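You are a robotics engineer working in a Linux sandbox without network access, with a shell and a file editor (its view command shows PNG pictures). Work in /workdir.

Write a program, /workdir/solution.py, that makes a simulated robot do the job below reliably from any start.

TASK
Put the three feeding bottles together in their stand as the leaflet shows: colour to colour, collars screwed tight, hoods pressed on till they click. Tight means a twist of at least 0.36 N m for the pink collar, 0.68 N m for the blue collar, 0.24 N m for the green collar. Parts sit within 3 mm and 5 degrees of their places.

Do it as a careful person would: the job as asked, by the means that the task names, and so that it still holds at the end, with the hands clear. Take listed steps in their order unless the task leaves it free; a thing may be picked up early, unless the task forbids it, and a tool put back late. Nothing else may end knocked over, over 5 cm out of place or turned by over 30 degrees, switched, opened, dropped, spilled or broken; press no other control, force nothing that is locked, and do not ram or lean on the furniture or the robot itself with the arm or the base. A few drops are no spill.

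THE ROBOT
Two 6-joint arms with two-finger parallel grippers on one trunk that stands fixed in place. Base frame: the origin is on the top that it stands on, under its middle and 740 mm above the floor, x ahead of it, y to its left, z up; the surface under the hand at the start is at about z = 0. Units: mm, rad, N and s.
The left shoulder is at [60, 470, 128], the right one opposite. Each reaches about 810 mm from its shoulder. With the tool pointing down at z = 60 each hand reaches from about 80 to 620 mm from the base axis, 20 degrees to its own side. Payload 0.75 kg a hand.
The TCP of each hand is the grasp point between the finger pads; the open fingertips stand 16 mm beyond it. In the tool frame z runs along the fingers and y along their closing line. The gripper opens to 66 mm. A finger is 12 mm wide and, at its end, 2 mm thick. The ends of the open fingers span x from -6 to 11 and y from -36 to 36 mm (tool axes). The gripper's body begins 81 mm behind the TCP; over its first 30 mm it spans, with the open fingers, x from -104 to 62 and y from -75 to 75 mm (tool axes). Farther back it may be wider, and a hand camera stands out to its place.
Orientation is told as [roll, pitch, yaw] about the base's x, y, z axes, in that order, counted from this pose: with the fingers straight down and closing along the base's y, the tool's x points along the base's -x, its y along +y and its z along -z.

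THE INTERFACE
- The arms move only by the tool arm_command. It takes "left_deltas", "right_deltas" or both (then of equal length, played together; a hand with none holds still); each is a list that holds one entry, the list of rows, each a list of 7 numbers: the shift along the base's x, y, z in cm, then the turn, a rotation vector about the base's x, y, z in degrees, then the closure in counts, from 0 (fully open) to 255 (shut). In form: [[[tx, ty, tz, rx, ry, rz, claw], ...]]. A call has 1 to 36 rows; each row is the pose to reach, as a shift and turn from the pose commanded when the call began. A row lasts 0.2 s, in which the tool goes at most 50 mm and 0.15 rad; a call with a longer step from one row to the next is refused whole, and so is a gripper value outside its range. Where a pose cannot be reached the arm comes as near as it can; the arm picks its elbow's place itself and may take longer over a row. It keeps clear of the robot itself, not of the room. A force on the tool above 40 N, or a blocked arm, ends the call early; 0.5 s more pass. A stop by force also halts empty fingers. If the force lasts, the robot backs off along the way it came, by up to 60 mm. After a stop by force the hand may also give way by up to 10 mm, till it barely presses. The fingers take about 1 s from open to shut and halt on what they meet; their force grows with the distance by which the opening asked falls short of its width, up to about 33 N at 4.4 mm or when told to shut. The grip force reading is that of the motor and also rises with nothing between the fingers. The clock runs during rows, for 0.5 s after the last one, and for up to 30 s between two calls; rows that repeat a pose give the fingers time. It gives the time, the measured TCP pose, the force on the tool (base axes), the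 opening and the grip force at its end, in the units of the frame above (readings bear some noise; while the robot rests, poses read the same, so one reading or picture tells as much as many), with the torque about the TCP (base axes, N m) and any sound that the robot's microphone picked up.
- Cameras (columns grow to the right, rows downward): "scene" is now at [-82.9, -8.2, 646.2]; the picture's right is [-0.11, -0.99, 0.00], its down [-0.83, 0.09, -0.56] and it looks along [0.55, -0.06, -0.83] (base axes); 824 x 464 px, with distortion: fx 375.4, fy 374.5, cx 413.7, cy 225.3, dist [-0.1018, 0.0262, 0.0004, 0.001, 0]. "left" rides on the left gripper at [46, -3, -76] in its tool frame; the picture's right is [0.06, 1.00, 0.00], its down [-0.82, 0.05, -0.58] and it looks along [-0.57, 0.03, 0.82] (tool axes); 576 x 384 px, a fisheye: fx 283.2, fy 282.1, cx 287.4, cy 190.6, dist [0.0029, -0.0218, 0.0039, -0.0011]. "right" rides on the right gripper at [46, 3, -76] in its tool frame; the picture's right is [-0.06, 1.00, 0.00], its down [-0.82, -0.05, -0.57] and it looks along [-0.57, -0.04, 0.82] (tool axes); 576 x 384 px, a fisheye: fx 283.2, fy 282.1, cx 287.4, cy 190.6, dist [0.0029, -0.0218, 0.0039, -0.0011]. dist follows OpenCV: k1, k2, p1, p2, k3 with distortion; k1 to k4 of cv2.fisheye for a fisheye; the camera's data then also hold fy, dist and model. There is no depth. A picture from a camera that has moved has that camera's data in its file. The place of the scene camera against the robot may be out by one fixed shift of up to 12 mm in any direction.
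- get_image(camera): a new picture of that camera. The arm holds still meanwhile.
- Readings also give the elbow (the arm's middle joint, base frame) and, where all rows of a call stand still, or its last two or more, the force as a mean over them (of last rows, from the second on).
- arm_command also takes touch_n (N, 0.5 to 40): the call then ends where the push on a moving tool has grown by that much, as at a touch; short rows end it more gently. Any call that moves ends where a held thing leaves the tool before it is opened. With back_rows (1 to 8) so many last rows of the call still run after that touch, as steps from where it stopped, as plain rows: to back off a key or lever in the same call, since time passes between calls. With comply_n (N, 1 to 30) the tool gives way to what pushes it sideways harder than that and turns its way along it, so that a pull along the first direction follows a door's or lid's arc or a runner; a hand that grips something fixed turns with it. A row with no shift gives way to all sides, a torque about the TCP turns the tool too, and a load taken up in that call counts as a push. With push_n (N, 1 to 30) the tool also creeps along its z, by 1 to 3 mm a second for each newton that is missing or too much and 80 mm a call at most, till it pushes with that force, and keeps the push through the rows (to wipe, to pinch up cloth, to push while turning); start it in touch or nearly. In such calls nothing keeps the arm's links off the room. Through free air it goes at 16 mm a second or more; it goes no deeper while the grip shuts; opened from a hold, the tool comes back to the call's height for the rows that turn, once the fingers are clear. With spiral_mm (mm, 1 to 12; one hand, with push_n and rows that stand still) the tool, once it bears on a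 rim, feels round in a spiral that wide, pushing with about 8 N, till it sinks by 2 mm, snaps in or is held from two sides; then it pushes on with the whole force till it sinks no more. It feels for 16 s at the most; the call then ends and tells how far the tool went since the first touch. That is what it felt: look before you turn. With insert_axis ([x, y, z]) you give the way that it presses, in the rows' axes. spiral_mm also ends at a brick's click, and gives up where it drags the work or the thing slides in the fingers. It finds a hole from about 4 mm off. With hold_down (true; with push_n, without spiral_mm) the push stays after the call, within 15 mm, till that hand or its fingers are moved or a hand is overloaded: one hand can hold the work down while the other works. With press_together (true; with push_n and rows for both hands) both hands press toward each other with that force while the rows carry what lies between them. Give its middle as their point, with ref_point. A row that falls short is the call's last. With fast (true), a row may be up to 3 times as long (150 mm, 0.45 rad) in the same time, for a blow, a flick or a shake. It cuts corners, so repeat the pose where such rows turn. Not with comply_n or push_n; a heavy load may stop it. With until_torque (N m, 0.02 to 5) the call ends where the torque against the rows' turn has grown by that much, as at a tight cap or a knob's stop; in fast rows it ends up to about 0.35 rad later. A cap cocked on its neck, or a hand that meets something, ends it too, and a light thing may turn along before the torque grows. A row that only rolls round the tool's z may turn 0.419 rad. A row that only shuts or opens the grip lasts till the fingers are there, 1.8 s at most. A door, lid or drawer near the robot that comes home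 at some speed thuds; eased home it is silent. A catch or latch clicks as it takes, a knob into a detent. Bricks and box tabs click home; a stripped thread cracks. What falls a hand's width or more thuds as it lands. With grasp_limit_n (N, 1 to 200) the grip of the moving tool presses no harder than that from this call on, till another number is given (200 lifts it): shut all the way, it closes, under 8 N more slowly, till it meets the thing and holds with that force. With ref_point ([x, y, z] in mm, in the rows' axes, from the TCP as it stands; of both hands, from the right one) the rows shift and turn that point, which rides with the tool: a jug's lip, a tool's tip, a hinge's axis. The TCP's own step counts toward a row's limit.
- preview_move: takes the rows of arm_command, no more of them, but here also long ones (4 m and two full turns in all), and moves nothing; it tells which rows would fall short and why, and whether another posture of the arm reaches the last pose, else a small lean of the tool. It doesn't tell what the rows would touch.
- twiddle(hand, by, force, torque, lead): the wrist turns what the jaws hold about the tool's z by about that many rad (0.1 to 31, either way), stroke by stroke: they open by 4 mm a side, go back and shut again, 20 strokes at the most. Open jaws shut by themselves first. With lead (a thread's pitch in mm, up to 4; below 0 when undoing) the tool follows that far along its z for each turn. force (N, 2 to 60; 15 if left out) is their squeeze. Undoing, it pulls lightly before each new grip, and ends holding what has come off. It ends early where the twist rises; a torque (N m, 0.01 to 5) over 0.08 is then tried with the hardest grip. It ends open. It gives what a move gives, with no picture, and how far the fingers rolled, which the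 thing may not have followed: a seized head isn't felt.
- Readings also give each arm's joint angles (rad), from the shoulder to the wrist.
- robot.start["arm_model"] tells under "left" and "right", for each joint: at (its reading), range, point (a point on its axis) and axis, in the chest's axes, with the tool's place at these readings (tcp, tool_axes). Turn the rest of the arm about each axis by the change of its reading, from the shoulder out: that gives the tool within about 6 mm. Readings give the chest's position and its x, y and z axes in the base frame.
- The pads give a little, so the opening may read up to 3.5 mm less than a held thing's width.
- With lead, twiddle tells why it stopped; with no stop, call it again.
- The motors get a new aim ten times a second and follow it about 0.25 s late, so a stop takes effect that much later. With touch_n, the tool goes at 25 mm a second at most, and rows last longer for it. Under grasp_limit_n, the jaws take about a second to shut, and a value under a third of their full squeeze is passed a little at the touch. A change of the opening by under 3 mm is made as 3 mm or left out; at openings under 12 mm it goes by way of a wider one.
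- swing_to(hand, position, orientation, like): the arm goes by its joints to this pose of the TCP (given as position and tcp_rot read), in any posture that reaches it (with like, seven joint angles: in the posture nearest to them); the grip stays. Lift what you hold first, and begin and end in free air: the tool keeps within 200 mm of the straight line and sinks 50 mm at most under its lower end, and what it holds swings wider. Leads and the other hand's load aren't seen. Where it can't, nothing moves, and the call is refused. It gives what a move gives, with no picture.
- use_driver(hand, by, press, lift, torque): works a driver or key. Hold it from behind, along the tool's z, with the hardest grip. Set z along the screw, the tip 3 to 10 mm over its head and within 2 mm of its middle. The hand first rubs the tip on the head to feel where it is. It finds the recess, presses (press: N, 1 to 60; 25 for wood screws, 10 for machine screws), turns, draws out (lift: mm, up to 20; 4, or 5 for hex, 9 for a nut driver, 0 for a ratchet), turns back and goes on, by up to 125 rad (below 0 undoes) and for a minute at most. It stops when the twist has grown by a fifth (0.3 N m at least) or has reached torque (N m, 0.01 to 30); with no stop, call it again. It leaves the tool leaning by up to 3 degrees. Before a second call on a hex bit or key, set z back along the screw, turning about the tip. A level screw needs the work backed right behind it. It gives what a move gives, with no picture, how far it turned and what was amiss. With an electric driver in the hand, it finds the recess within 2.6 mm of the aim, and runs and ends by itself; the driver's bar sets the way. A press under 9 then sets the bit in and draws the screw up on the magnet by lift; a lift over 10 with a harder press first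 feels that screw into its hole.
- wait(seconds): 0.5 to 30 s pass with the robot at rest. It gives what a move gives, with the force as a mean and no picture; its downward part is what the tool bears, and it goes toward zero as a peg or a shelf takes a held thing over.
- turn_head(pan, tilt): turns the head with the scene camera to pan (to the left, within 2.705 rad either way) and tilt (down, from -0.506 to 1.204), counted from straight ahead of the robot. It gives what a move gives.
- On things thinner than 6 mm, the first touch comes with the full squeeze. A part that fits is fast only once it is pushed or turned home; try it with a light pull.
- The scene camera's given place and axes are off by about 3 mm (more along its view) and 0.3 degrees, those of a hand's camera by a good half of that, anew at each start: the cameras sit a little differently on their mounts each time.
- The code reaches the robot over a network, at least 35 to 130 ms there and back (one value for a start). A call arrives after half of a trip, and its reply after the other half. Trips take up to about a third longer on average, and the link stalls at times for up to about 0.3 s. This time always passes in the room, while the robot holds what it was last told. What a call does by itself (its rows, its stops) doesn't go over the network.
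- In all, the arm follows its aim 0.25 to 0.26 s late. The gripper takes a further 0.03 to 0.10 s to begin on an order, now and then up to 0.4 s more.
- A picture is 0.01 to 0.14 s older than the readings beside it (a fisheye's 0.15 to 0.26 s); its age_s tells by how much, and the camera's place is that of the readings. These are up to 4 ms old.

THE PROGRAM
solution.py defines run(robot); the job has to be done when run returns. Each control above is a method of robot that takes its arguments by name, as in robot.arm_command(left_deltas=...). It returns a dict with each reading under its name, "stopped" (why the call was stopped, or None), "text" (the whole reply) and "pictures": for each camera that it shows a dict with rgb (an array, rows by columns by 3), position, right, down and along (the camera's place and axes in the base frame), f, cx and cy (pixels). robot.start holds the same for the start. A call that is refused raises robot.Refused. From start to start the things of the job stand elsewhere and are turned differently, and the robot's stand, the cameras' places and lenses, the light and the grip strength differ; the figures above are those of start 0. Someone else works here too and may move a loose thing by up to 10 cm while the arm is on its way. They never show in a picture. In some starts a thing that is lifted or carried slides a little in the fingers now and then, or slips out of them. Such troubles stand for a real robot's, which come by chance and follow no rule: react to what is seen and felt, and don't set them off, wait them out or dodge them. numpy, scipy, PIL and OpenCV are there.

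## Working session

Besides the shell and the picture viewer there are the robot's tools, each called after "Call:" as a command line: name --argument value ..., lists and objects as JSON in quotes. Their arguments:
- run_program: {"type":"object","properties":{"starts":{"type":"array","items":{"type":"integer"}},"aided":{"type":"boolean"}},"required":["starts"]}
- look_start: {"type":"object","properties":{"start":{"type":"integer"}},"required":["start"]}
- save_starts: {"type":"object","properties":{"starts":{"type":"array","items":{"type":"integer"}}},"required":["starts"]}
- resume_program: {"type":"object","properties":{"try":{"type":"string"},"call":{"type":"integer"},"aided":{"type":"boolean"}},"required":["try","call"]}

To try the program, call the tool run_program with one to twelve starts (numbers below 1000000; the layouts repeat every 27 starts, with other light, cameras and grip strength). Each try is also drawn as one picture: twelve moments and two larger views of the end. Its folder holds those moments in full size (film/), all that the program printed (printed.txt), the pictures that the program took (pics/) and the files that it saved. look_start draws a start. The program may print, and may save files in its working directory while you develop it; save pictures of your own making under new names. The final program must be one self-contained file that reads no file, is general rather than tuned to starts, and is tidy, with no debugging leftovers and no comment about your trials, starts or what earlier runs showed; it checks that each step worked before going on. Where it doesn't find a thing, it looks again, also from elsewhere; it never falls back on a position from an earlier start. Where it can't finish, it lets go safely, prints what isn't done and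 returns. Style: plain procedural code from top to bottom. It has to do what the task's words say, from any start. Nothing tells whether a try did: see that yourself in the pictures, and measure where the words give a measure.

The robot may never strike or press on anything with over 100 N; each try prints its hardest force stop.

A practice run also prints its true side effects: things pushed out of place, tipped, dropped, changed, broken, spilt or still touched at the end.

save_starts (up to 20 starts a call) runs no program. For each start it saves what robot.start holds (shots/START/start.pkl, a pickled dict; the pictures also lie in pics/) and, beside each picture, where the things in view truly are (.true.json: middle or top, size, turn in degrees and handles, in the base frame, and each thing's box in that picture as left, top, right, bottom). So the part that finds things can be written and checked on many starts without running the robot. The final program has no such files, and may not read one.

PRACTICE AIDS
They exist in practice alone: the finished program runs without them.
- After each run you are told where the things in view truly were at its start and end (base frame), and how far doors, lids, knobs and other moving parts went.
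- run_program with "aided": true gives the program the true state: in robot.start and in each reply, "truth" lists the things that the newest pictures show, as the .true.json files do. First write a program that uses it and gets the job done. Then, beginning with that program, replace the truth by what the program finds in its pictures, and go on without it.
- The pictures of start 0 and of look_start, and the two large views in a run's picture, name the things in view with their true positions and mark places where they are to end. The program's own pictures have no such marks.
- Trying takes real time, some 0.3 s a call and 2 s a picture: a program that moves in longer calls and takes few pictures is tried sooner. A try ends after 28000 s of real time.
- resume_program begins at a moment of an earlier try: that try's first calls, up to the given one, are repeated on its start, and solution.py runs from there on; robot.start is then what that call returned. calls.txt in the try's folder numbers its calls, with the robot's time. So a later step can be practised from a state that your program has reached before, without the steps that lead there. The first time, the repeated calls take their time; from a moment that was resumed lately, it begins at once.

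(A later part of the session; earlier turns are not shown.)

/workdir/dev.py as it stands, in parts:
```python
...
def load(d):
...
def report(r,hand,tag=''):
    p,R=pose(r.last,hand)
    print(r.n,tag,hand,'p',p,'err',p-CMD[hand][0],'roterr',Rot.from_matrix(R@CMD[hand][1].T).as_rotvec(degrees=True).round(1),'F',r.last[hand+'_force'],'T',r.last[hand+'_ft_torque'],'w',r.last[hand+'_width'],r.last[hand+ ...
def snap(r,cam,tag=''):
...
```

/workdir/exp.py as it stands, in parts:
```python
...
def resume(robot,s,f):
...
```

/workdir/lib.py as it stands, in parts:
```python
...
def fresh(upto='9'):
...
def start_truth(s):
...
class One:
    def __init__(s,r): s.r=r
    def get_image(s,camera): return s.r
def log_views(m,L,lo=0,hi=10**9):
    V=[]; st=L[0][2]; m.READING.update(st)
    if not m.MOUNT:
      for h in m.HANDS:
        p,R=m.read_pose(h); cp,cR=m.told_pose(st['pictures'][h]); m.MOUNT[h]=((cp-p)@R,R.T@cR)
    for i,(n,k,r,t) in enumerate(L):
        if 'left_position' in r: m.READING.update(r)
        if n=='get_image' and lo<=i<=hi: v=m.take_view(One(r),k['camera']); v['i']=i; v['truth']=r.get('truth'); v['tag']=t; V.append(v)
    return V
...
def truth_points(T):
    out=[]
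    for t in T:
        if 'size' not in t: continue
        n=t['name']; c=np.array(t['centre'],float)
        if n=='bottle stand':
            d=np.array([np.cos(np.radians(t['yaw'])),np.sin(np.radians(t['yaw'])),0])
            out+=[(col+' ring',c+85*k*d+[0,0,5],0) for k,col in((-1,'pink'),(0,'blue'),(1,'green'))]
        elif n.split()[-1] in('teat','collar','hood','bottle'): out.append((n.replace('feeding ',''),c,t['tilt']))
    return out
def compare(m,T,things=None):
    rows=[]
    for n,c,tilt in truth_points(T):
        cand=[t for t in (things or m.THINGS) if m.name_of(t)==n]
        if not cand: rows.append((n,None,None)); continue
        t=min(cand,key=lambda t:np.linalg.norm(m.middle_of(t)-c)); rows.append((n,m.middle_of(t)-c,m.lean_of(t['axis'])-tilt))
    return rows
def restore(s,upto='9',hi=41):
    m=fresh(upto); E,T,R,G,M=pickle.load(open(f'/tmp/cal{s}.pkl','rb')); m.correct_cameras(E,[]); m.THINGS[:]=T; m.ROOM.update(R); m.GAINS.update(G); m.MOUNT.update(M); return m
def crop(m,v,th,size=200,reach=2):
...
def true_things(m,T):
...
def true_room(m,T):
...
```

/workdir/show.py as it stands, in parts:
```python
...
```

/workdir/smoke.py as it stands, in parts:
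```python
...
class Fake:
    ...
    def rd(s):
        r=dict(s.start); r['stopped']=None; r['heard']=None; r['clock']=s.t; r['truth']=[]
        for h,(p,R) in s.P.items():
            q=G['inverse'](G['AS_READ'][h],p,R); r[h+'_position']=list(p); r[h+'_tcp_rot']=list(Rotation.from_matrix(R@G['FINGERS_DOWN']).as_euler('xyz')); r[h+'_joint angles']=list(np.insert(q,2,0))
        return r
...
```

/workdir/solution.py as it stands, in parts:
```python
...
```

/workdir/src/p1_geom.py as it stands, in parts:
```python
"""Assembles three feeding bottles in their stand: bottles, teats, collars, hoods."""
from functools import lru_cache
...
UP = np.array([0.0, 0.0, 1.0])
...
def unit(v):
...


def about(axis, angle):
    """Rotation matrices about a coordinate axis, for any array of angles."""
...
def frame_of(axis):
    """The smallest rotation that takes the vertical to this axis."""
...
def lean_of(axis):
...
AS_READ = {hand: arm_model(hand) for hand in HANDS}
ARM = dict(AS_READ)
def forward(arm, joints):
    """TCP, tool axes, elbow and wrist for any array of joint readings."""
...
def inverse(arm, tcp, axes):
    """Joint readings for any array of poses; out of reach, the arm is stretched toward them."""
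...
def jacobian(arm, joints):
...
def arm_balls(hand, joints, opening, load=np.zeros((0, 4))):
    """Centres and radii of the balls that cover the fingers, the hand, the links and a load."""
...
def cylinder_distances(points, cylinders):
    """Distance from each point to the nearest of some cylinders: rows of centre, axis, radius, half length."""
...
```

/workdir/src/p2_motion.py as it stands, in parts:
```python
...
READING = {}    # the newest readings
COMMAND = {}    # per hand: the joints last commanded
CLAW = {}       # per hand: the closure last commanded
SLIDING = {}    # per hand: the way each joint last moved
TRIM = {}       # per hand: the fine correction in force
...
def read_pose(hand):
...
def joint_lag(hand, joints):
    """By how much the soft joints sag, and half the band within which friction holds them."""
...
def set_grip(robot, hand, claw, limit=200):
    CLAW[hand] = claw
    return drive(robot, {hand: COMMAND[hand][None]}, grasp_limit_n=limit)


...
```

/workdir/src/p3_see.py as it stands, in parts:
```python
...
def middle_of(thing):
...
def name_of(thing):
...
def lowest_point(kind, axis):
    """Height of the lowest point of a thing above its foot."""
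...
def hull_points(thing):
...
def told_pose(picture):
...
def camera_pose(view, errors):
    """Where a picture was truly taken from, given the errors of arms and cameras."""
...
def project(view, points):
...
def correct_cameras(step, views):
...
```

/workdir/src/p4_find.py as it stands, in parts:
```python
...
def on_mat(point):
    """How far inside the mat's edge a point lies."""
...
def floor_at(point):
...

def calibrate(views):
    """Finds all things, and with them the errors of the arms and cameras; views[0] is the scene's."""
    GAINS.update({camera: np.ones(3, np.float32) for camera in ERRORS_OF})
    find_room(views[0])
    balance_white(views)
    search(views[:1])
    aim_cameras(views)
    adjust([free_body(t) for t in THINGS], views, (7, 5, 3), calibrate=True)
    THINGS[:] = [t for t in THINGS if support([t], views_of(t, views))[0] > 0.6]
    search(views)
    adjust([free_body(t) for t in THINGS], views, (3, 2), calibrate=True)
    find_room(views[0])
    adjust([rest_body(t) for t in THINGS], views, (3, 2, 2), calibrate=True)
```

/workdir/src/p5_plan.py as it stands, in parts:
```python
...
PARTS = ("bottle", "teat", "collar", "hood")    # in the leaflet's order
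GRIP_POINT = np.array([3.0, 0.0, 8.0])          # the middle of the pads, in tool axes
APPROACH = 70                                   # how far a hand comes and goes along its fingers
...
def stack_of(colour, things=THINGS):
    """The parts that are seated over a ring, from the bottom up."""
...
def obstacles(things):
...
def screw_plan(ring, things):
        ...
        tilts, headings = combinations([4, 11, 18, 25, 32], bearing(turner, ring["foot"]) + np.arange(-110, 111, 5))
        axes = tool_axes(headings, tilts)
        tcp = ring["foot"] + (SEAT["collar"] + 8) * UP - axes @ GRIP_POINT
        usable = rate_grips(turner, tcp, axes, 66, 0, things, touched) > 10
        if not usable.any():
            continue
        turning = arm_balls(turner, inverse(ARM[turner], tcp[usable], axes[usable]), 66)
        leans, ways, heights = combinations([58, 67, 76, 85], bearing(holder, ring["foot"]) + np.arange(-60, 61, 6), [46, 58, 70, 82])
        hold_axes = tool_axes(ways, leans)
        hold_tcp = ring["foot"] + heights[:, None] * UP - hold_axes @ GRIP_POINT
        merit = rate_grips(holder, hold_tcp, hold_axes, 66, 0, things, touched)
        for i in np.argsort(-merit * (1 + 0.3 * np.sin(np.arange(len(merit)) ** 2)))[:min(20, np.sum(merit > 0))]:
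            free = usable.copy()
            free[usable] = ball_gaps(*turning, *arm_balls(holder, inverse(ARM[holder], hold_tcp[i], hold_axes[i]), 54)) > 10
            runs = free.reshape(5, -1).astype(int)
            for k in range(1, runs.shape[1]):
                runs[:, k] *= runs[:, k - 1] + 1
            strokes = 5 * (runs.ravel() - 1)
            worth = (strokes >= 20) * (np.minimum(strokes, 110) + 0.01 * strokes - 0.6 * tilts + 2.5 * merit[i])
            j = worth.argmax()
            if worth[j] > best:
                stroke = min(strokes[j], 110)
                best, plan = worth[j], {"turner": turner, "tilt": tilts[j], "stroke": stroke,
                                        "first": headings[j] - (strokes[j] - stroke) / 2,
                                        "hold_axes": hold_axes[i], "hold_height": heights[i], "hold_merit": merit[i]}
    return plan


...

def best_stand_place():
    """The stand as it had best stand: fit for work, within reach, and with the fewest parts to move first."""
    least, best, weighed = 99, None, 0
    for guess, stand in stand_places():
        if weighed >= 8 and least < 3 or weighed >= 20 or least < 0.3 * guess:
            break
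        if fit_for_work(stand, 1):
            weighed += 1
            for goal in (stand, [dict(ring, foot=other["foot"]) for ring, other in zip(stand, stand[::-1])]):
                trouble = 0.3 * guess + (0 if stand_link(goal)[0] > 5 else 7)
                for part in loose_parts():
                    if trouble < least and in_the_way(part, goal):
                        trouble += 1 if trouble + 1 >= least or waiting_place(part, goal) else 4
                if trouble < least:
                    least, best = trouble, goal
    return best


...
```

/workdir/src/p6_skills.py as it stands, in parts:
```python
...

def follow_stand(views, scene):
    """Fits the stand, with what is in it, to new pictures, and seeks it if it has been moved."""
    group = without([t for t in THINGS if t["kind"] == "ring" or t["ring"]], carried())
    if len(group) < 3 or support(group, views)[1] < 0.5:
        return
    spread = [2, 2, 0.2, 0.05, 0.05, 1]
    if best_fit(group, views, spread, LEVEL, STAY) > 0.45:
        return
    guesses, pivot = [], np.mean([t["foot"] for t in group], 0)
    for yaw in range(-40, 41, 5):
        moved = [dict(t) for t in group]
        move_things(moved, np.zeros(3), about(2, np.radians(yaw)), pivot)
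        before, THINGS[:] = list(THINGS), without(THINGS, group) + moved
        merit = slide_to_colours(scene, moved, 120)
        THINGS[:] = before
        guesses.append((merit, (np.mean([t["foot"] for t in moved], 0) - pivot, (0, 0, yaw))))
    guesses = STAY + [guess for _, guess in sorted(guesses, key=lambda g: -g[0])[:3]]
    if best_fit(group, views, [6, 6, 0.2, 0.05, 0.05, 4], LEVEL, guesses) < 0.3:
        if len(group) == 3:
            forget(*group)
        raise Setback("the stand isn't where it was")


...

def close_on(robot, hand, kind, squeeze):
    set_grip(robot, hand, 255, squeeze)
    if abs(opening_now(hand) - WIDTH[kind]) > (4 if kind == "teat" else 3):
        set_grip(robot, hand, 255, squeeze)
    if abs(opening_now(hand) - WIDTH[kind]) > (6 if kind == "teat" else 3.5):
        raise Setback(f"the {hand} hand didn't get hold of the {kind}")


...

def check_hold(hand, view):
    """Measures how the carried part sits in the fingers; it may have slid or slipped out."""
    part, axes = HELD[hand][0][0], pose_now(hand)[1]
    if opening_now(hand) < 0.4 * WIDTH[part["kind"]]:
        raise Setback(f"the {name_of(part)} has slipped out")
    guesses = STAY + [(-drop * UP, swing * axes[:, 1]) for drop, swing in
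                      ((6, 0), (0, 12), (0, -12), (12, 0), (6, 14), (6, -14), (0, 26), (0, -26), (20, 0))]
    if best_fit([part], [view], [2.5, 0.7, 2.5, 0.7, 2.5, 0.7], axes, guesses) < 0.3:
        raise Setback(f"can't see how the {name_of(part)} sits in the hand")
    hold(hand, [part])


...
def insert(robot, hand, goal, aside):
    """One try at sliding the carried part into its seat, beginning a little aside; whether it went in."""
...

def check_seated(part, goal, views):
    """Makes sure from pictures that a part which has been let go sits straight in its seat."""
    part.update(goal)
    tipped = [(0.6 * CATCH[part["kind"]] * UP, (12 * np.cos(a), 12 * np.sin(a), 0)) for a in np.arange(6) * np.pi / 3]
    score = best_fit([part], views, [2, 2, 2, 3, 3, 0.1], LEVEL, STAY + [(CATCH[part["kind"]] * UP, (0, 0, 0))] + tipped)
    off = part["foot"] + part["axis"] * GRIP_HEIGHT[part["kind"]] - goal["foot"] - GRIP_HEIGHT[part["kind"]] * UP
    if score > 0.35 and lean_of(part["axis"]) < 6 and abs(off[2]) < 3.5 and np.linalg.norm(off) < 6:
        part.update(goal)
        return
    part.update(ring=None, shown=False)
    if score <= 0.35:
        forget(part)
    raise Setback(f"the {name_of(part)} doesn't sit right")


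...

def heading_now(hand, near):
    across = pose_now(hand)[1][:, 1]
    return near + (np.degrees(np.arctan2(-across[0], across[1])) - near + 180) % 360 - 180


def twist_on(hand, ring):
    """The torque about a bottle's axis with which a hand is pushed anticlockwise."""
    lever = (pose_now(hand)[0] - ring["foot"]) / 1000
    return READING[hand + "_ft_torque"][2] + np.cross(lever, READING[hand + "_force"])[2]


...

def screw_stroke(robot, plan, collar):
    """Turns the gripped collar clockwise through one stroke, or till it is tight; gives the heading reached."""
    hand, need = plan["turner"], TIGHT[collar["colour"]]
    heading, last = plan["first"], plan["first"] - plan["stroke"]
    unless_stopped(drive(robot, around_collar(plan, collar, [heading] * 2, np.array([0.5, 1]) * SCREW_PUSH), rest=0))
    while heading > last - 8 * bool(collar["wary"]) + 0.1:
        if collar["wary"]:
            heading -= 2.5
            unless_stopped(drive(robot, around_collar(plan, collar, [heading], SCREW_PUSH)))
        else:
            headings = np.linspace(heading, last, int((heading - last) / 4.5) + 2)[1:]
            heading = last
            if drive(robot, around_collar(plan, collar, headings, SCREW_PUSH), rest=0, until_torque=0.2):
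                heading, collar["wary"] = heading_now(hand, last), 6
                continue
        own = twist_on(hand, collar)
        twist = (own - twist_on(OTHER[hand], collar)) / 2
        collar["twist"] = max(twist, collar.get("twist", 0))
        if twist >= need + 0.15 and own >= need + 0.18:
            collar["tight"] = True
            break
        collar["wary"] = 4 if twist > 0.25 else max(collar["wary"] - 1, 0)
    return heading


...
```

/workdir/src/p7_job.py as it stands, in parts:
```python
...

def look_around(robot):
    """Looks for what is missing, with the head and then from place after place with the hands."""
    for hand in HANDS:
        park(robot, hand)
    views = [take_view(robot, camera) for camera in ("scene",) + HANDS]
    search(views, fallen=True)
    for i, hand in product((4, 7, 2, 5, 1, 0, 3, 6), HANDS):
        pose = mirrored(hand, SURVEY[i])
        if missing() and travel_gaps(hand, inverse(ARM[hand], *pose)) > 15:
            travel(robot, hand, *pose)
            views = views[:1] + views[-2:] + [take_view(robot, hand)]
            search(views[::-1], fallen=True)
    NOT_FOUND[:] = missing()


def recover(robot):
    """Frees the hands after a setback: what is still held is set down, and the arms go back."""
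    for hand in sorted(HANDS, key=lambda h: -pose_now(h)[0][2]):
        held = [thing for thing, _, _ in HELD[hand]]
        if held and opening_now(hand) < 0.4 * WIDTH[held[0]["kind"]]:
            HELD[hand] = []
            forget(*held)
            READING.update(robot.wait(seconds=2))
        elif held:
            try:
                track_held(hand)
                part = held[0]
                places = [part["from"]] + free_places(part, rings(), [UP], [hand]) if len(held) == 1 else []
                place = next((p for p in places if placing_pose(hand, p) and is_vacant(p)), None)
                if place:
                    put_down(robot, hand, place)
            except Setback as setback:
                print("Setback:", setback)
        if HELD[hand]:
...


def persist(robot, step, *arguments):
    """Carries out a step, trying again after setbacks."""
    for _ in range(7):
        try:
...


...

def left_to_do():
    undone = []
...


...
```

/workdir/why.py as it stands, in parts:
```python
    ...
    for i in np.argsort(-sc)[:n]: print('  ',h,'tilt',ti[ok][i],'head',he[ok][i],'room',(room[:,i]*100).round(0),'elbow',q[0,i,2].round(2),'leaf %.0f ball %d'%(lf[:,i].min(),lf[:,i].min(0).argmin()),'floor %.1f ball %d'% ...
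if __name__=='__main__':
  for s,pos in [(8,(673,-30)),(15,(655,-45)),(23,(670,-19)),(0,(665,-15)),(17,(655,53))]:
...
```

```bash
cd /workdir; cat > build.sh <<'E'
#!/bin/sh
# sh build.sh [dev]
cd /workdir; cat src/p[1-7]*.py > solution.py
[ "$1" = dev ] && printf '\n\nimport sys\nsys.path.insert(0, "/workdir")\nimport tracer\ntracer.install(globals())\n' >> solution.py
python3 -m py_compile solution.py && wc -l solution.py
E
cat > tracer.py <<'E'
"""Development only: logs calls and steps of the program, with comparison to the truth when aided."""
import sys,os,pickle,time,traceback,numpy as np
np.set_printoptions(precision=1,suppress=True,linewidth=200,floatmode='fixed')
STATE='THINGS ROOM ERRORS GAINS MOUNT COMMAND CLAW SLIDING TRIM HELD READING NOT_FOUND CHANCE'.split()
class Rec:
    def __init__(s,robot,n=0):
        s.r=robot; s.start=robot.start; s.Refused=robot.Refused; s.n=n; s.f=open('log.pkl','wb'); s.truth={}; s.clock=0
        pickle.dump(('start',{},robot.start,n),s.f)
    def __getattr__(s,name):
        def f(**k):
            s.n+=1
            try: r=getattr(s.r,name)(**k)
            except s.Refused as e:
                pickle.dump((name,k,{'refused':str(e)},s.n),s.f); raise
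            q=dict(r,text=r.get('text','') if r.get('stopped') or r.get('heard') else '',pictures={c:{a:b for a,b in p.items() if a!='rgb'} for c,p in r.get('pictures',{}).items()})
            pickle.dump((name,k,q,s.n),s.f); s.f.flush()
            s.clock=r.get('clock',s.clock)
            if name=='get_image':
                for t in r.get('truth') or []:
                    if 'size' in t: s.truth.setdefault(t['name'],[]); s.truth[t['name']]=[(n,u) for n,u in s.truth[t['name']] if n>s.n-3]+[(s.n,t)]
            if r.get('stopped') or r.get('heard'): print('      ! %d %s | %s'%(s.n,r.get('stopped'),r.get('heard')))
            return r
        return f
def install(G):
    R={'depth':0}
    def true_of(t,fresh=4):
        r=R['r']
        if t['kind']=='ring':
            c=r.truth.get('bottle stand')
            if not c: return ''
            u=c[-1][1]; d=np.array([np.cos(np.radians(u['yaw'])),np.sin(np.radians(u['yaw'])),0]); k=['pink','blue','green'].index(t['colour'])-1
            return ' err %s'%(t['foot']-(np.array(u['centre'])+85*k*d-[0,0,6]))
        c=[u for n,u in r.truth.get(G['name_of'](t).replace('bottle','feeding bottle'),[]) if n>r.n-fresh]
        if not c: return ''
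        m=G['middle_of'](t); u=min(c,key=lambda u:np.linalg.norm(m-u['centre']))
        return ' err %s true z %.0f tilt %s yaw %.0f'%(m-u['centre'],u['centre'][2],u['tilt'],u['yaw'])
    def show(a):
        if isinstance(a,dict) and 'kind' in a: return '<%s %s %.0f°%s>'%(G['name_of'](a),a['foot'],G['lean_of'](a['axis']),' in '+a['ring'] if a['ring'] else '')
        if isinstance(a,dict) and 'turner' in a: return 'plan(%s tilt %d first %.0f stroke %d hold h%d tilt %.0f merit %.0f)'%(a['turner'],a['tilt'],a['first'],a['stroke'],a['hold_height'],G['lean_of'](-a['hold_axes'][:,2]),a['hold_merit'])
        if isinstance(a,np.ndarray) and a.shape==(3,3): return 'axes(tilt %.0f head %.0f)'%(G['lean_of'](-a[:,2]),np.degrees(np.arctan2(-a[0,1],a[1,1])))
        if isinstance(a,(list,tuple)) and a and isinstance(a[0],dict): return '[views]' if 'rgb' in a[0] else ' '.join(map(show,a))
        if isinstance(a,dict): return '{}'
        if isinstance(a,(float,np.floating)): return '%.2f'%a
        if callable(a) and not isinstance(a,Rec): return a.__name__
        return '' if isinstance(a,Rec) else str(a)
    def say(*a): print('%4d %5.0f'%(R['r'].n,R['r'].clock),' '*R['depth'],*a,flush=True)
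    def wrap(name,before=True,after=None):
        f=G.get(name)
        if f is None: return
        def g(*a,**k):
            if before: say(name,*[show(x) for x in a])
            R['depth']+=1; t=time.process_time()
            try: r=f(*a,**k)
            except Exception as e:
                if after and not before: say(name,'X',after(None,*a))
                raise
            finally: R['depth']-=1
            if after:
                s=after(r,*a)
                if s: say(name,'->',s,'(cpu %.0f)'%(time.process_time()-t) if time.process_time()-t>4 else '')
            return r
        g.__name__=name; G[name]=g
    RD=G['READING']
    F=lambda h:'F %s w %.1f'%(np.array(RD[h+'_force']),RD[h+'_width'])
    def all_things(r,*a): return 'missing %s\n'%G['missing']()+'\n'.join('            '+show(t)+true_of(t,99) for t in G['THINGS'])
    for n in 'transfer carry_stand screw_collar press_hood recover move_aside pick_up put_down'.split(): wrap(n)
    wrap('calibrate',False,all_things); wrap('look_around',True,all_things)
    wrap('best_stand_place',False,lambda r:show(r) if r else 'none')
    wrap('search',False,lambda r,*a:'missing %s'%G['missing']())
    wrap('refit',False,lambda r,p,v:show(p)+true_of(p)+' sup %.2f'%G['support']([p],v[:1])[0])
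    wrap('check_hold',False,lambda r,h,v:(lambda p,f,a:'%s in tool %s %s sup %.2f w %.1f'%(show(p)+true_of(p),f,a*57.3,G['support']([p],[v])[0],RD[h+'_width']))(*G['HELD'][h][0]) if G['HELD'][h] else '')
    wrap('settle',False,lambda r,rb,h,*a:'%s %s'%(r,F(h)))
    wrap('lower',False,lambda r,rb,h,g,ht,p:'%s (aim %.0f) off %s %s'%(show(r),ht,(G['HELD'][h][0][0]['foot']-g['foot'])[:2],F(h)))
    wrap('wiggle',False,lambda r,rb,h,g,*a:'%s off %s %s'%(show(r),(G['HELD'][h][0][0]['foot']-g['foot'])[:2],F(h)))
    wrap('insert',False,lambda r,*a:str(r))
    wrap('close_on',False,lambda r,rb,h,k,s:'%s %s %s'%(h,k,F(h)) if k!='collar' or abs(RD[h+'_width']-54.3)>1 else '')
    wrap('check_seated',False,lambda r,p,g,v:show(p)+true_of(p)+' sup %.2f'%G['support']([p],v)[0])
    wrap('follow_stand',False,lambda r,v,s:(lambda x:' '.join(true_of(t) for t in G['rings']()[::2]) if x else '')(R['r'].truth and len(G['rings']())==3 and not any(t['kind']=='ring' for t in G['carried']())))
    def stroke(r,rb,plan,c):
        h=plan['turner']; o=G['OTHER'][h]
        return 'turned %.0f head %.0f/%s own %.2f hold %.2f wary %s z %.1f %s hold %s'%(c['turned'],G['heading_now'](h,plan['first']),show(r),G['twist_on'](h,c),G['twist_on'](o,c),c.get('wary'),(G['pose_now'](h)[0]+G['pose_now'](h)[1]@G['GRIP_POINT'])[2],F(h),F(o))
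    wrap('screw_stroke',False,stroke)
    persist=G['persist']
    def checkpointed(robot,step,*a):
        if R.get('saved')!=R['r'].n:
            R['saved']=R['r'].n; RD.pop('pictures',None); pickle.dump({k:G[k] for k in STATE},open('ck%04d.pkl'%R['r'].n,'wb'))
        return persist(robot,step,*a)
    G['persist']=checkpointed
    run=G['run']
    def traced(robot):
        out=sys.stdout; sys.stdout=open('out.txt','w'); n=0
        if os.path.exists('/workdir/resume.txt'):
            path=open('/workdir/resume.txt').read().strip(); n=int(path[-8:-4])
            for k,v in pickle.load(open(path,'rb')).items():
                if k=='ERRORS': G['correct_cameras'](v,[])
                elif isinstance(v,list): G[k][:]=v
                elif isinstance(v,dict): G[k].update(v)
                else: G[k]=v
            G['survey']=lambda robot:None
        R['r']=r=Rec(robot,n)
        try: run(r)
        except Exception: traceback.print_exc(file=sys.stdout); print('CRASH',traceback.format_exc().split('\n')[-2],file=out)
        say('END',G['left_to_do']())
        sys.stdout.close(); sys.stdout=out
        print('setbacks',open('out.txt').read().count('Setback:'),'undone',len(G['left_to_do']()))
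    G['run']=traced
E
cat > fake.py <<'E'
"""Development only: a crude stand-in for the robot, to exercise the program's logic."""
import sys,os,pickle,importlib.util,numpy as np,cv2
from scipy.spatial.transform import Rotation
from lib import fresh,start_truth,true_things,true_room
RGB={'pink':(225,110,150),'blue':(50,115,200),'green':(70,165,70),'latex':(215,185,125)}
class Fake:
    class Refused(Exception): pass
    def __init__(s,n,trouble=0):
        s.m=m=fresh('5'); s.g=np.random.default_rng(n); T=start_truth(n); s.T=true_things(m,T); m.ROOM.update(true_room(m,T)); s.trouble=trouble
        st=pickle.load(open(f'/workdir/shots/{n%27}/start.pkl','rb')); s.cam=st['pictures']; m.READING.update(st)
        for h in m.HANDS:
            p,R=m.read_pose(h); cp,cR=m.told_pose(st['pictures'][h]); m.MOUNT[h]=((cp-p)@R,R.T@cR)
        s.err=s.g.normal(size=42)*m.ERROR_SPREAD*0.5; m.correct_cameras(s.err,[])
        s.cmd={h:m.read_pose(h) for h in m.HANDS}; s.q={h:m.inverse(m.AS_READ[h],*s.cmd[h]) for h in m.HANDS}
        s.w={h:66. for h in m.HANDS}; s.held={h:None for h in m.HANDS}; s.F={h:np.zeros(3) for h in m.HANDS}; s.tz=0; s.t=0; s.heard=None; s.n=0; s.head=(-0.1,0.98); s.worst={}
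        s.start=s.rd(); s.start['pictures']={c:s.get_image(c)['pictures'][c] for c in('scene','left','right')}; s.n=0; os.makedirs('pics',exist_ok=True)
    def rd(s,stopped=None):
        m=s.m; r=dict(stopped=stopped,clock=s.t,pictures={},text='')
        if s.heard: r['heard']=s.heard; s.heard=None
        for h in m.HANDS:
            p,R=m.forward(m.AS_READ[h],s.q[h])[:2]; fix=s.held[h] and s.held[h][0]=='fixed'; tz=s.tz*(1 if s.held[h][1]['kind']=='collar' else -1) if fix else 0
            r.update({h+'_position':list(p.round(1)),h+'_tcp_rot':list(Rotation.from_matrix(R@m.FINGERS_DOWN).as_euler('xyz').round(3)),h+'_joint angles':list(np.insert(s.q[h],2,0).round(3)),
                h+'_width':s.w[h],h+'_grip_force':0,h+'_force':list(s.F[h]),h+'_ft_torque':[0,0,tz+s.g.normal(0.03,0.02)]})
        return r
    def pose(s,h): return s.m.forward(s.m.ARM[h],s.q[h])[:2]
    def stack(s,c): return s.m.stack_of(c,s.T)
    def rings(s): return [t for t in s.T if t['kind']=='ring']
    def rest_z(s,t):
        """height at which the foot comes to rest here, and the ring"""
        m=s.m
        for r in s.rings() if t['kind']!='ring' else []:
            d=np.linalg.norm((t['foot']-r['foot'])[:2]); st=[u for u in s.stack(r['colour']) if u is not t]
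            if d<18 and len(st)==m.PARTS.index(t['kind']):
                z=r['foot'][2]+m.SEAT[t['kind']]; c={'bottle':22,'teat':6,'collar':10.5,'hood':6}[t['kind']]
                if d<2 or t['foot'][2]<z+c-1.5: return z,r,True
                return z+c,r,False
        return m.floor_at(t['foot'])-m.lowest_point(t['kind'],t['axis'])+10*(t['kind']=='ring'),None,False
    def release(s,h):
        m=s.m; mode,things=s.held[h][:2]; s.held[h]=None; s.tz=0
        if mode=='fixed': return
        for t in things:
            t.pop('squash',None); z,r,inside=s.rest_z(t)
            if t['foot'][2]-z>15:
                print('FAKE: dropped',m.name_of(t),round(t['foot'][2]-z)); a=s.g.random()*6.3; t['foot']=t['foot']+s.g.normal(0,25,3)
                t['axis']=np.array([np.cos(a),np.sin(a),-0.2*(t['kind']=='teat')]) if t['kind']=='bottle' or (t['kind']!='collar' and s.g.random()<0.5) else m.UP*s.g.choice([1,1,-1]) if t['kind']!='teat' else m.UP; t['axis']=m.unit(t['axis'])
                for _ in range(50):
                    if m.cylinder_distances(m.hull_points(t)*[1,1,0]+[0,0,20],m.obstacles([u for u in s.T if u is not t])).min()>3: break
                    t['foot']=t['foot']+s.g.normal(0,20,3)
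                z,r,inside=m.floor_at(t['foot'])-m.lowest_point(t['kind'],t['axis']),None,False
            t['foot']=np.append(t['foot'][:2],z)
            if m.lean_of(t['axis'])<15: t['axis']=m.UP
            if inside: t['ring']=r['colour']; t['foot']=r['foot']+m.SEAT[t['kind']]*m.UP
    def grip(s,h,claw):
        m=s.m; want=66-0.26*claw; p,R=s.pose(h); c=p+R@m.GRIP_POINT; W={'ring':4.5,'bottle':52,'teat':23,'collar':54.3,'hood':53}
        if s.held[h]:
            if want>s.w[h]+2: s.release(h); s.w[h]=want
            return
        if want<s.w[h]:
            for t in sorted(s.T,key=lambda t:-['ring','bottle','teat','collar','hood'].index(t['kind'])):
                l=(c-t['foot'])@t['axis']; d=c-t['foot']-l*t['axis']; k=t['kind']
                if 2<l<m.HEIGHT[k]-2 and want<W[k] and (abs(np.linalg.norm(d)-30)<9 if k=='ring' else np.linalg.norm(d)<12):
                    s.w[h]=W[k]
                    if t['ring'] and (k!='teat'): s.held[h]=('fixed',t,np.arctan2(-R[0,1],R[1,1])); return
                    t['ring']=None; ts=s.rings() if k=='ring' else [t]
                    if k!='ring': t['foot']=t['foot']+R[:,1]*(d@R[:,1])
                    s.held[h]=('free',ts,[((u['foot']-p)@R,u['axis']@R) for u in ts]); return
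        s.w[h]=want
    def go(s,h,p,R,claw):
        m=s.m; qc=m.inverse(m.AS_READ[h],p,R); sag,band=m.joint_lag(h,qc); band=band*(1+s.g.normal(0,0.12,6)); s.q[h]=np.clip(s.q[h],qc-sag-band,qc-sag+band); s.F[h]=np.zeros(3)
        H=s.held[h]; p,R=s.pose(h)
        if H and H[0]=='free':
            t=H[1][0]; was=t['foot']; t['foot']=np.append((p+R@H[2][0][0])[:2],was[2]); z=s.rest_z(t)[0]; pen=z-(p+R@H[2][0][0])[2]
            if pen>0 and was[2]>z-8: p=p+pen*m.UP; s.q[h]=m.inverse(m.ARM[h],p,R); s.F[h]=pen*1.5*m.UP
            if s.trouble and s.g.random()<0.01 and t['kind']!='ring': H[2][0]=(H[2][0][0]-4*m.UP@R,H[2][0][1]); print('FAKE: slid')
            for u,(f,a) in zip(H[1],H[2]): u['foot']=p+R@f; u['axis']=R@a
            if t['kind']=='teat': t['squash']=np.eye(3)-(1-23/29)*np.outer(R[:,1],R[:,1])
            if s.trouble and s.g.random()<0.004*s.trouble and t['kind']!='ring': print('FAKE: slip'); s.release(h); s.w[h]=0.
        elif H:
            t=H[1]; pen=t['foot'][2]+{'collar':11,'hood':15}.get(t['kind'],-99)-(p+R@m.GRIP_POINT)[2]
            if t['kind']=='collar':
                a=np.arctan2(-R[0,1],R[1,1]); t['angle']=t.get('angle',0)+np.degrees((H[2]-a+np.pi)%(2*np.pi)-np.pi); s.held[h]=('fixed',t,a)
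                s.tz=0.1+max(t['angle']-760,0)*0.06; t['tz']=max(t.get('tz',0),s.tz); t['foot']=np.append(t['foot'][:2],18+117.5-6*min(t['angle']/760,1))
            if pen>0:
                s.q[h]=m.inverse(m.ARM[h],p+pen*m.UP,R); J=m.jacobian(m.ARM[h],s.q[h])[2]; s.F[h]=pen/np.sum(J*J/m.STIFFNESS)*m.UP
                if t['kind']=='hood' and s.F[h][2]>22 and not t.get('snap'): t['snap']=True; s.heard='snap'
        s.grip(h,claw)
        if not s.held[h]:
            c,r=m.arm_balls(h,s.q[h],s.w[h]); gp=p+R@m.GRIP_POINT
            for t in s.T:
                if np.linalg.norm(m.middle_of(t)-gp)>45+(t['kind']=='bottle')*60 and (m.cylinder_distances(c,m.obstacles([t])[:len(m.BULK[t['kind']])])-r).min()<-3: print('FAKE: HIT',h,m.name_of(t),s.n)
    def swing_to(s,hand,position,orientation): s.n+=1; s.cmd[hand]=(np.array(position),s.m.FINGERS_DOWN); s.go(hand,*s.cmd[hand],0); return s.rd()
    def turn_head(s,pan,tilt): s.n+=1; s.head=(pan,tilt); return s.rd()
    def wait(s,seconds): s.n+=1; s.t+=seconds; return s.rd()
    def arm_command(s,**k):
        m=s.m; s.n+=1; rows={h:np.array(k[h+'_deltas'][0]) for h in m.HANDS if h+'_deltas' in k}; stop=None; tz=s.tz; base=dict(s.cmd)
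        assert set(k)<={'left_deltas','right_deltas','until_torque','touch_n','grasp_limit_n'} and len({len(a) for a in rows.values()})==1
        for a in rows.values():
            assert 1<=len(a)<=36 and np.isfinite(a).all() and np.linalg.norm(np.diff(np.vstack([[0,0,0],a[:,:3]]),axis=0),axis=1).max()<5 and 0<=a[:,6].min() and a[:,6].max()<=255
            r=Rotation.from_rotvec(np.vstack([[0,0,0],a[:,3:6]]),degrees=True); assert (r[1:]*r[:-1].inv()).magnitude().max()<0.15
        if s.trouble and len(a)>10 and s.g.random()<0.02*s.trouble:
            loose=[t for t in s.T if not t['ring'] and t['kind']!='ring' and not any(H and H[0]=='free' and H[1][0] is t for H in s.held.values())]
            if loose:
                t=loose[s.g.integers(len(loose))]; u=dict(t,foot=t['foot']+np.append(s.g.uniform(-70,70,2),0))
                if m.on_mat(u['foot'])>30 and m.on_mat(t['foot'])>10 and m.cylinder_distances(m.hull_points(u),m.obstacles([x for x in s.T if x is not t])).min()>8: t['foot']=u['foot']; print('FAKE: moved',m.name_of(t))
        for i in range(len(a)):
            s.t+=0.2
            for h,a in rows.items():
                s.cmd[h]=(base[h][0]+10*a[i,:3],Rotation.from_rotvec(a[i,3:6],degrees=True).as_matrix()@base[h][1]); s.go(h,*s.cmd[h],a[i,6])
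                if s.F[h][2]>min(40,k.get('touch_n',99)): stop='force'
            if 'until_torque' in k and s.tz>max(tz,0.1)+k['until_torque']: stop='torque'
            if stop:
                for h in rows: s.cmd[h]=m.forward(m.AS_READ[h],s.q[h])[:2]
                break
        s.t+=0.6; return s.rd(stop)
    def truth(s):
        m=s.m; out=[]
        for t in s.T:
            if t['kind']!='ring': out.append(dict(name=m.name_of(t).replace('bottle','feeding bottle'),centre=list(m.middle_of(t)),size=1,yaw=0,tilt=round(m.lean_of(t['axis']))))
        a,b,c=s.rings(); d=c['foot']-a['foot']
        return out+[dict(name='bottle stand',centre=list(b['foot']+[0,0,6]),size=1,yaw=np.degrees(np.arctan2(d[1],d[0])),tilt=0)]
    def get_image(s,camera):
        m=s.m; s.n+=1; s.t+=0.1; pic={k:v for k,v in s.cam[camera].items()}
        if camera=='scene':
            A=m.about(2,s.head[0])@m.about(1,s.head[1])@np.array([[0,-1,0],[0,0,-1],[1,0,0.]]).T; P=np.array([-77.1,0.1,652.6])
        else:
            p,R=m.forward(m.AS_READ[camera],s.q[camera])[:2]; P,A=p+R@m.MOUNT[camera][0],R@m.MOUNT[camera][1]
        pic.update(position=P.round(1),right=A[:,0].round(3),down=A[:,1].round(3),along=A[:,2].round(3)); K=2
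        v=dict(camera=camera,told=(P,A),joints=s.q.get(camera),fisheye=camera!='scene',dist=pic['dist'],focal=K*np.array([pic['f'],pic['fy']]),centre=K*(np.array([pic['cx'],pic['cy']])+.5)-.5); v['place'],v['axes']=m.camera_pose(v,s.err)
        H,W=pic['rgb'].shape[:2]; im=np.full((H*K,W*K,3),(160,158,155),np.uint8); E=v['place']
        def paint(Q,C):
            ok=((Q-E)@v['axes'][:,2]).min(1)>(-30 if v['fisheye'] else 60); X=np.round(m.project(v,Q[ok])*16).astype(np.int32)
            for x,c in zip(X,np.broadcast_to(C,(len(Q),3))[ok].tolist()):
                if np.abs(x).max()<16*4000: cv2.fillConvexPoly(im,x,c,8,4)
        def sheet(c,a,b,C,n=10):
            u=np.linspace(-1,1,n+1); g=c+u[:,None,None]*a+u[None,:,None]*b; paint(np.stack([g[:-1,:-1],g[1:,:-1],g[1:,1:],g[:-1,1:]],2).reshape(-1,4,3),np.array(C))
        c,A_,hf=m.ROOM['mat']; sheet(c+[0,0,8],A_[:,0]*150,A_[:,1]*350,(135,150,165),16)
        c,A_,hf=m.ROOM['easel']; sheet((c+A_@[40,0,0])*[1,1,0]+[0,0,2],A_[:,0]*96,A_[:,1]*210,(35,33,30))
        a,b,c=[r['foot'] for r in s.rings()]; d=m.unit(c-a); sheet(b,d*130,np.cross(m.UP,d)*45,(225,225,222))
        Qs=[];Cs=[]; an=np.arange(33)*np.pi/16; U=np.column_stack([np.cos(an),np.sin(an),0*an])
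        for t in s.T+[dict(kind='hood',colour='o',foot=np.array([r[0],r[1],0]),axis=m.UP,squash=np.diag([3.2,3.2,1.6])) for r in m.ROOM['cloth'][::3]]:
            pr=m.PROFILES[t['kind']]; Fr=m.frame_of(t['axis'])
            for (r0,z0),(r1,z1) in zip(pr,np.roll(pr,-1,0)):
                if r0==r1==0 or (t['kind']=='bottle' and z0!=77): continue
                for f0,f1 in zip(*(lambda u:(u[:-1],u[1:]))(np.linspace(0,1,int(np.hypot(r1-r0,z1-z0)/7)+2))):
                    ring=[(U*(r0+(r1-r0)*f)+m.UP*(z0+(z1-z0)*f))@Fr.T@t.get('squash',np.eye(3))+t['foot'] for f in(f0,f1)]
                    Q=np.stack([ring[0][:-1],ring[0][1:],ring[1][1:],ring[1][:-1]],1); N=m.unit(m.unit(U[:-1]+U[1:])*(z1-z0)-m.UP*(r1-r0))@Fr.T; ok=np.sum(N*(E-Q.mean(1)),1)>0
                    Qs.append(Q[ok]); Cs.append(np.outer(0.85+0.15*N[ok,2],RGB.get(t['colour'],(200,115,35))))
            if t['kind']=='bottle' and (m.middle_of(t)-E)@v['axes'][:,2]>20:
                mk=np.zeros(im.shape[:2],np.uint8)
                for (r0,z0),(r1,z1) in zip(pr[1:-2],pr[2:-1]): cv2.fillConvexPoly(mk,cv2.convexHull(np.round(m.project(v,np.vstack([U*r0+m.UP*z0,U*r1+m.UP*z1])@Fr.T+t['foot'])).astype(np.int32)),1)
                im[mk>0]=np.minimum(im[mk>0].astype(int)+18,255)
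        for h in m.HANDS:
            c,r=m.arm_balls(h,s.q[h],s.w[h])
            if h==camera: c,r=c[:m.ON_FINGERS],r[:m.ON_FINGERS]
            d=m.unit(c-E); a=m.unit(np.cross(d,[0.1,0.2,1]))*r[:,None]*0.9; b=np.cross(d,a); Qs.append(np.stack([c+a,c+b,c-a,c-b],1)); Cs.append(np.full((len(c),3),20))
        Q=np.vstack(Qs); C=np.vstack(Cs); o=np.argsort(-np.linalg.norm(Q.mean(1)-E,axis=1)); paint(Q[o],C[o])
        pic['rgb']=np.clip(cv2.resize(im,(W,H),interpolation=cv2.INTER_AREA)+s.g.normal(0,2,(H,W,3)),0,255).astype(np.uint8)
        if os.path.isdir('pics'): cv2.imwrite('pics/%03d_%s.png'%(s.n,camera),pic['rgb'][:,:,::-1])
        return dict(pictures={camera:pic},truth=s.truth(),stopped=None)
if __name__=='__main__':
    for n in map(int,sys.argv[2:]):
        os.system(f'rm -rf /tmp/f{n}'); os.makedirs(f'/tmp/f{n}'); os.chdir(f'/tmp/f{n}'); f=Fake(n,float(sys.argv[1]))
        import tracer; sol=fresh(); tracer.install(sol.__dict__); sol.run(f)
        print(n,'clock %.0f calls %d'%(f.t,f.n),[(len(f.stack(c)),[round(t['tz'],2) for t in f.stack(c) if 'tz' in t],any(t.get('snap') for t in f.stack(c))) for c in f.m.COLOURS],'hits',open('out.txt').read().count('HIT'),flush=True)
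E
sh build.sh dev; export OMP_NUM_THREADS=1 OPENBLAS_NUM_THREADS=1; time python3 fake.py 0 0; head -c 9000 /tmp/f0/out.txt
```

```text
1931 solution.py
setbacks 0 undone 0
0 clock 698 calls 502 [(4, [np.float64(0.79)], True), (4, [np.float64(1.02)], True), (4, [np.float64(0.72)], True)] hits 0
  32    31   search -> missing [('teat', 'latex')] 
  32    31   search -> missing [] 
  32    31  calibrate -> missing []
            <pink hood [ 610.0 -356.7    7.7] 0°> err [-3.0 -1.6 -0.0] true z 32 tilt 0 yaw 0
            <pink ring [ 464.7 -106.9   17.9] 0°> err [-2.3 -1.9 -0.1]
            <pink collar [459.4 179.5   8.3] 1°> err [-1.6 -2.6 -0.2] true z 20 tilt 0 yaw 0
            <pink bottle [396.9 297.2   8.0] 0°> err [-1.2 -2.7 -0.5] true z 71 tilt 0 yaw 0
            <blue hood [490.6 338.0   4.9] 12°> err [-1.2 -3.0 -0.4] true z 29 tilt 12 yaw 0
            <blue collar [627.3 282.0   8.2] 0°> err [-1.7 -3.1 -0.3] true z 20 tilt 0 yaw 0
            <blue ring [464.9 -22.0  17.9] 0°> err [-2.1 -2.0 -0.1]
            <blue bottle [ 437.4 -473.7   27.0] 90°> err [-2.7 -1.1 -0.1] true z 27 tilt 90 yaw 0
            <green hood [371.6 181.6   7.6] 0°> err [-1.4 -2.5 -0.2] true z 32 tilt 0 yaw 0
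            <green ring [465.1  62.8  17.8] 0°> err [-1.9 -2.2 -0.2]
            <green collar [357.1 -79.7   8.5] 0°> err [-1.9 -1.6 -0.0] true z 20 tilt 0 yaw 0
            <green bottle [ 439.6 -229.5    8.2] 0°> err [-2.3 -1.4 -0.3] true z 71 tilt 0 yaw 0
            <latex teat [ 654.5 -171.1    5.6] 22°> err [-2.8 -2.2 -0.1] true z 27 tilt 23 yaw 0
            <latex teat [652.4 -17.4   6.1] 26°> err [-2.5 -2.5 -0.2] true z 27 tilt 27 yaw 0
            <latex teat [ 519.4 -269.6    8.0] 0°> err [-2.6 -1.6  0.0] true z 31 tilt 0 yaw 0 (cpu 6)
  32    31  best_stand_place -> <green ring [365.0  60.0  18.0] 0°> <blue ring [450.0  60.0  18.0] 0°> <pink ring [535.0  60.0  18.0] 0°> 
  32    31  carry_stand  <green ring [365.0  60.0  18.0] 0°> <blue ring [450.0  60.0  18.0] 0°> <pink ring [535.0  60.0  18.0] 0°>
  37    39   follow_stand ->  err [-2.0 -2.3 -0.1]  err [-2.3 -2.0 -0.2] 
  38    42   settle -> [-0.4  0.5 -0.4] F [0.0 0.0 0.0] w 22.0 
  39    43   close_on -> left ring F [0.0 0.0 0.0] w 4.5 
  50    55   follow_stand ->  err [-1.9 -2.6 -0.2]  err [-2.2 -2.9 -0.2] 
  50    55  transfer  <pink bottle [396.9 297.2   8.0] 0°> <pink bottle [531.9  59.9  18.2] 0° in pink>
  50    55   pick_up  left <pink bottle [396.9 297.2   8.0] 0°> axes(tilt 30 head -0)
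  54    58    follow_stand ->  err [-1.9 -2.0 -0.1]  err [-2.6 -2.3 -0.0] 
  54    58    refit -> <pink bottle [396.5 297.1   8.1] 0°> err [-1.4 -2.9 -0.4] true z 71 tilt 0 yaw 0 sup 0.96 
  55    60    settle -> [ 0.1 -0.2  0.5] F [0.0 0.0 0.0] w 66.0 
  56    61    close_on -> left bottle F [0.0 0.0 0.0] w 52.0 
  58    63    check_hold -> <pink bottle [397.0 297.9  59.8] 0°> err [-1.3 -2.8 -0.8] true z 123 tilt 0 yaw 0 in tool [45.8  0.1 82.5] [-28.7  -0.1 -49.6] sup 1.07 w 52.0 
  58    63   put_down  left <pink bottle [531.9  59.9  18.2] 0° in pink>
  62    66    follow_stand ->  err [-1.9 -2.1 -0.1]  err [-2.7 -2.3  0.0] 
  62    66    check_hold -> <pink bottle [532.4  60.3  70.6] 0°> err [-1.8 -2.7 -0.8] true z 134 tilt 0 yaw 0 in tool [45.7  0.1 82.5] [-28.6  -0.1 -49.6] sup 1.07 w 52.0 
  63    68     settle -> [-0.4 -0.5 -1.2] F [0.0 0.0 0.0] w 52.0 
  64    70     lower -> 10.75 (aim 15) off [-0.4  1.7] F [0.0 0.0 0.0] w 52.0 
  65    71     lower -> -0.76 (aim -1) off [-1.8  4.8] F [ 0.0  0.0 13.0] w 52.0 
  65    71    insert -> True 
  70    74    follow_stand ->  err [-1.5 -2.0 -0.1]  err [-2.2 -2.4 -0.1] 
  70    74    check_seated -> <pink bottle [532.3  60.3  18.2] 0° in pink> err [-2.2 -2.4 -0.1] true z 81 tilt 0 yaw 0 sup 0.95 
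  70    74  transfer  <blue bottle [ 437.4 -473.7   27.0] 90°> <blue bottle [447.9  60.3  18.0] 0° in blue>
  71    78   pick_up  right <blue bottle [ 437.4 -473.7   27.0] 90°> axes(tilt 42 head 174)
  75    82    follow_stand ->  err [-1.6 -2.2 -0.0]  err [-2.3 -2.2 -0.0] 
  75    82    refit -> <blue bottle [ 437.2 -473.5   27.5] 90°> err [-3.0 -1.1  0.2] true z 27 tilt 90 yaw 0 sup 1.07 
  76    85    settle -> [0.0 0.3 0.0] F [0.0 0.0 0.0] w 66.0 
  77    86    close_on -> right bottle F [0.0 0.0 0.0] w 52.0 
  79    88    check_hold -> <blue bottle [ 437.2 -474.7   78.8] 90°> err [-2.9 -1.3 -0.4] true z 79 tilt 90 yaw 0 in tool [70.8  0.2 61.0] [-45.3  -0.0 -35.1] sup 1.09 w 52.0 
  79    88   put_down  right <blue bottle [447.9  60.3  18.0] 0° in blue>
  83    93    follow_stand ->  err [-1.6 -2.2 -0.1]  err [-2.4 -2.1 -0.1] 
  83    93    check_hold -> <blue bottle [447.5  60.6  69.2] 0°> err [-1.8 -1.5 -0.8] true z 132 tilt 0 yaw 0 in tool [70.9  0.2 61.0] [-45.3  -0.0 -35.1] sup 1.10 w 52.0 
  84    95     settle -> [ 0.5 -0.2  0.7] F [0.0 0.0 0.0] w 52.0 
  85    97     lower -> 9.13 (aim 15) off [-1.1 -1.9] F [0.0 0.0 0.0] w 52.0 
  86    98     lower -> -0.47 (aim -1) off [-1.4 -5.1] F [ 0.0  0.0 17.0] w 52.0 
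  86    98    insert -> True 
  91   101    follow_stand ->  err [-1.7 -2.2 -0.1]  err [-2.5 -2.2 -0.1] 
  91   101    check_seated -> <blue bottle [447.6  60.3  18.0] 0° in blue> err [-1.9 -2.2 -0.3] true z 81 tilt 0 yaw 0 sup 0.95 
  91   101  transfer  <green bottle [ 439.6 -229.5    8.2] 0°> <green bottle [362.8  60.2  18.1] 0° in green>
  91   101   pick_up  right <green bottle [ 439.6 -229.5    8.2] 0°> axes(tilt 30 head 0)
  95   105    follow_stand ->  err [-1.6 -2.2 -0.2]  err [-2.3 -2.4 -0.2] 
  95   105    refit -> <green bottle [ 439.4 -229.2    8.3] 0°> err [-2.5 -1.3 -0.2] true z 71 tilt 0 yaw 0 sup 1.01 
  96   108    settle -> [ 0.5 -0.1  0.7] F [0.0 0.0 0.0] w 66.0 
  97   109    close_on -> right bottle F [0.0 0.0 0.0] w 52.0 
  99   111    check_hold -> <green bottle [ 439.8 -230.0   60.4] 0°> err [-2.3 -1.2 -0.4] true z 123 tilt 0 yaw 0 in tool [45.5  0.0 82.2] [-28.6   0.1 -49.6] sup 1.09 w 52.0 
  99   111   put_down  right <green bottle [362.8  60.2  18.1] 0° in green>
 103   113    follow_stand ->  err [-1.8 -1.9  0.0]  err [-2.5 -1.8 -0.1] 
 103   113    check_hold -> <green bottle [362.5  61.2  69.9] 0°> err [-1.7 -1.2 -0.7] true z 133 tilt 0 yaw 0 in tool [45.5  0.0 82.2] [-28.6   0.0 -49.6] sup 1.02 w 52.0 
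 105   116     settle -> [-0.3 -0.1 -0.1] F [0.0 0.0 0.0] w 52.0 
 106   118     lower -> 11.08 (aim 15) off [-0.0 -1.1] F [0.0 0.0 0.0] w 52.0 
 107   119     lower -> -0.67 (aim -1) off [-1.2 -3.7] F [ 0.0  0.0 10.8] w 52.0 
 107   119    insert -> True 
 112   122    follow_stand ->  err [-1.9 -1.6  0.1]  err [-2.6 -1.9  0.1] 
 112   122    check_seated -> <green bottle [362.6  60.8  18.4] 0° in green> err [-1.9 -1.6  0.1] true z 81 tilt 0 yaw 0 sup 0.95 
 112   122  transfer  <latex teat [ 654.5 -171.1    5.6] 22°> <latex teat [531.9  60.9 137.3] 0° in pink>
 112   122   pick_up  right <latex teat [ 654.5 -171.1    5.6] 22°> axes(tilt 38 head 7)
 116   126    follow_stand ->  err [-1.6 -2.1  0.1]  err [-2.3 -2.2  0.0] 
 116   126    refit -> <latex teat [ 654.3 -171.0    5.7] 22°> err [-2.9 -2.0 -0.0] true z 27 tilt 23 yaw 0 sup 0.99 
 117   128    settle -> [ 0.2 -0.1  0.9] F [0.0 0.0 0.0] w 46.0 
 118   129    close_on -> right teat F [0.0 0.0 0.0] w 23.0 
 120   131    check_hold -> <latex teat [ 655.7 -171.7   52.4] 23°> err [-2.3 -1.9 -0.6] true z 74 tilt 23 yaw 0 in tool [20.1  0.1 18.2] [-49.8   0.0 -28.4] sup 1.00 w 23.0 
 120   131   put_down  right <latex teat [531.9  60.9 137.3] 0° in pink>
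 124   135    follow_stand ->  err [-1.6 -2.1  0.1]  err [-2.3 -2.3 -0.0] 
 124   135    check_hold -> <latex teat [531.8  61.1 180.9] 0°> err [-1.9 -1.8 -0.8] true z 205 tilt 0 yaw 0 in tool [20.1  0.1 18.2] [-49.8   0.0 -28.4] sup 1.00 w 23.0 
 126   138     settle -> [-0.1 -0.1 -0.0] F [0.0 0.0 0.0] w 23.0 
 127   139     lower -> -0.77 (aim -1) off [-0.3 -0.6] F [0.0 0.0 7.3] w 23.0 
 127   139    insert -> True 
 132   143    follow_stand ->  err [-1.4 -2.1 -0.0]  err [-2.2 -2.3 -0.2] 
 132   143    check_seated -> <latex teat [532.4  60.5 137.0] 0° in pink> err [-2.2 -2.3 -0.2] true z 160 tilt 0 yaw 0 sup 0.99 
 132   143  transfer  <latex teat [ 519.4 -269.6    8.0] 0°> <latex teat [447.9  60.3 137.0] 0° in blue>
 132   143   pick_up  right <latex teat [ 519.4 -269.6    8.0] 0°> axes(tilt 45 head 60)
 136   146    follow_stand ->  err [-1.4 -2.3 -0.1]  err [-2.1 -2.3 -0.3] 
 136   146    refit -> <latex teat [ 519.3 -269.9    7.9] 0°> err [-2.7 -1.9 -0.1] true z 31 tilt 0 yaw 0 sup 1.00 
 137   148    settle -> [-0.1 -0.2 -0.1] F [0.0 0.0 0.0] w 46.0 
 138   149    close_on -> right teat F [0.0 0.0 0.0] w 23.0 
 140   151    check_hold -> <latex teat [ 519.5 -268.9   53.2] 0°> err [-2.6 -1.8 -0.4] true z 77 tilt 0 yaw 0 in tool [17.8  0.2 22.9] [-40.3  -0.0 -40.7] sup 1.00 w 23.0 
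 140   151   put_down  right <latex teat [447.9  60.3 137.0] 0° in blue>
 144   155    follow_stand ->  err [-1.6 -2.2  0.0]  err [-2.3 -2.0 -0.2] 
 144   155    check_hold -> <latex teat [448.0  60.5 180.5] 0°> err [-2.0 -1.5 -0.7] true z 204 tilt 0 yaw 0 in tool [17.7  0.1 22.8] [-40.2  -0.0 -40.8] sup 0.96 w 23.0 
 145   157     settle -> [ 0.0  0.0 -0.9] F [0.0 0.0 0.0] w 23.0 
 146   158     lower -> -0.56 (aim -1) off [-1.2 -0.7
real	0m41.884s
user	0m41.520s
sys	0m0.333s
```

```bash
cd /workdir
export OMP_NUM_THREADS=1 OPENBLAS_NUM_THREADS=1; rm -f resume.txt; (nice -n 19 python3 fake.py 1 $(seq 1 26) > /tmp/fake1.txt 2>&1 &)
```

```text
(no output)
```

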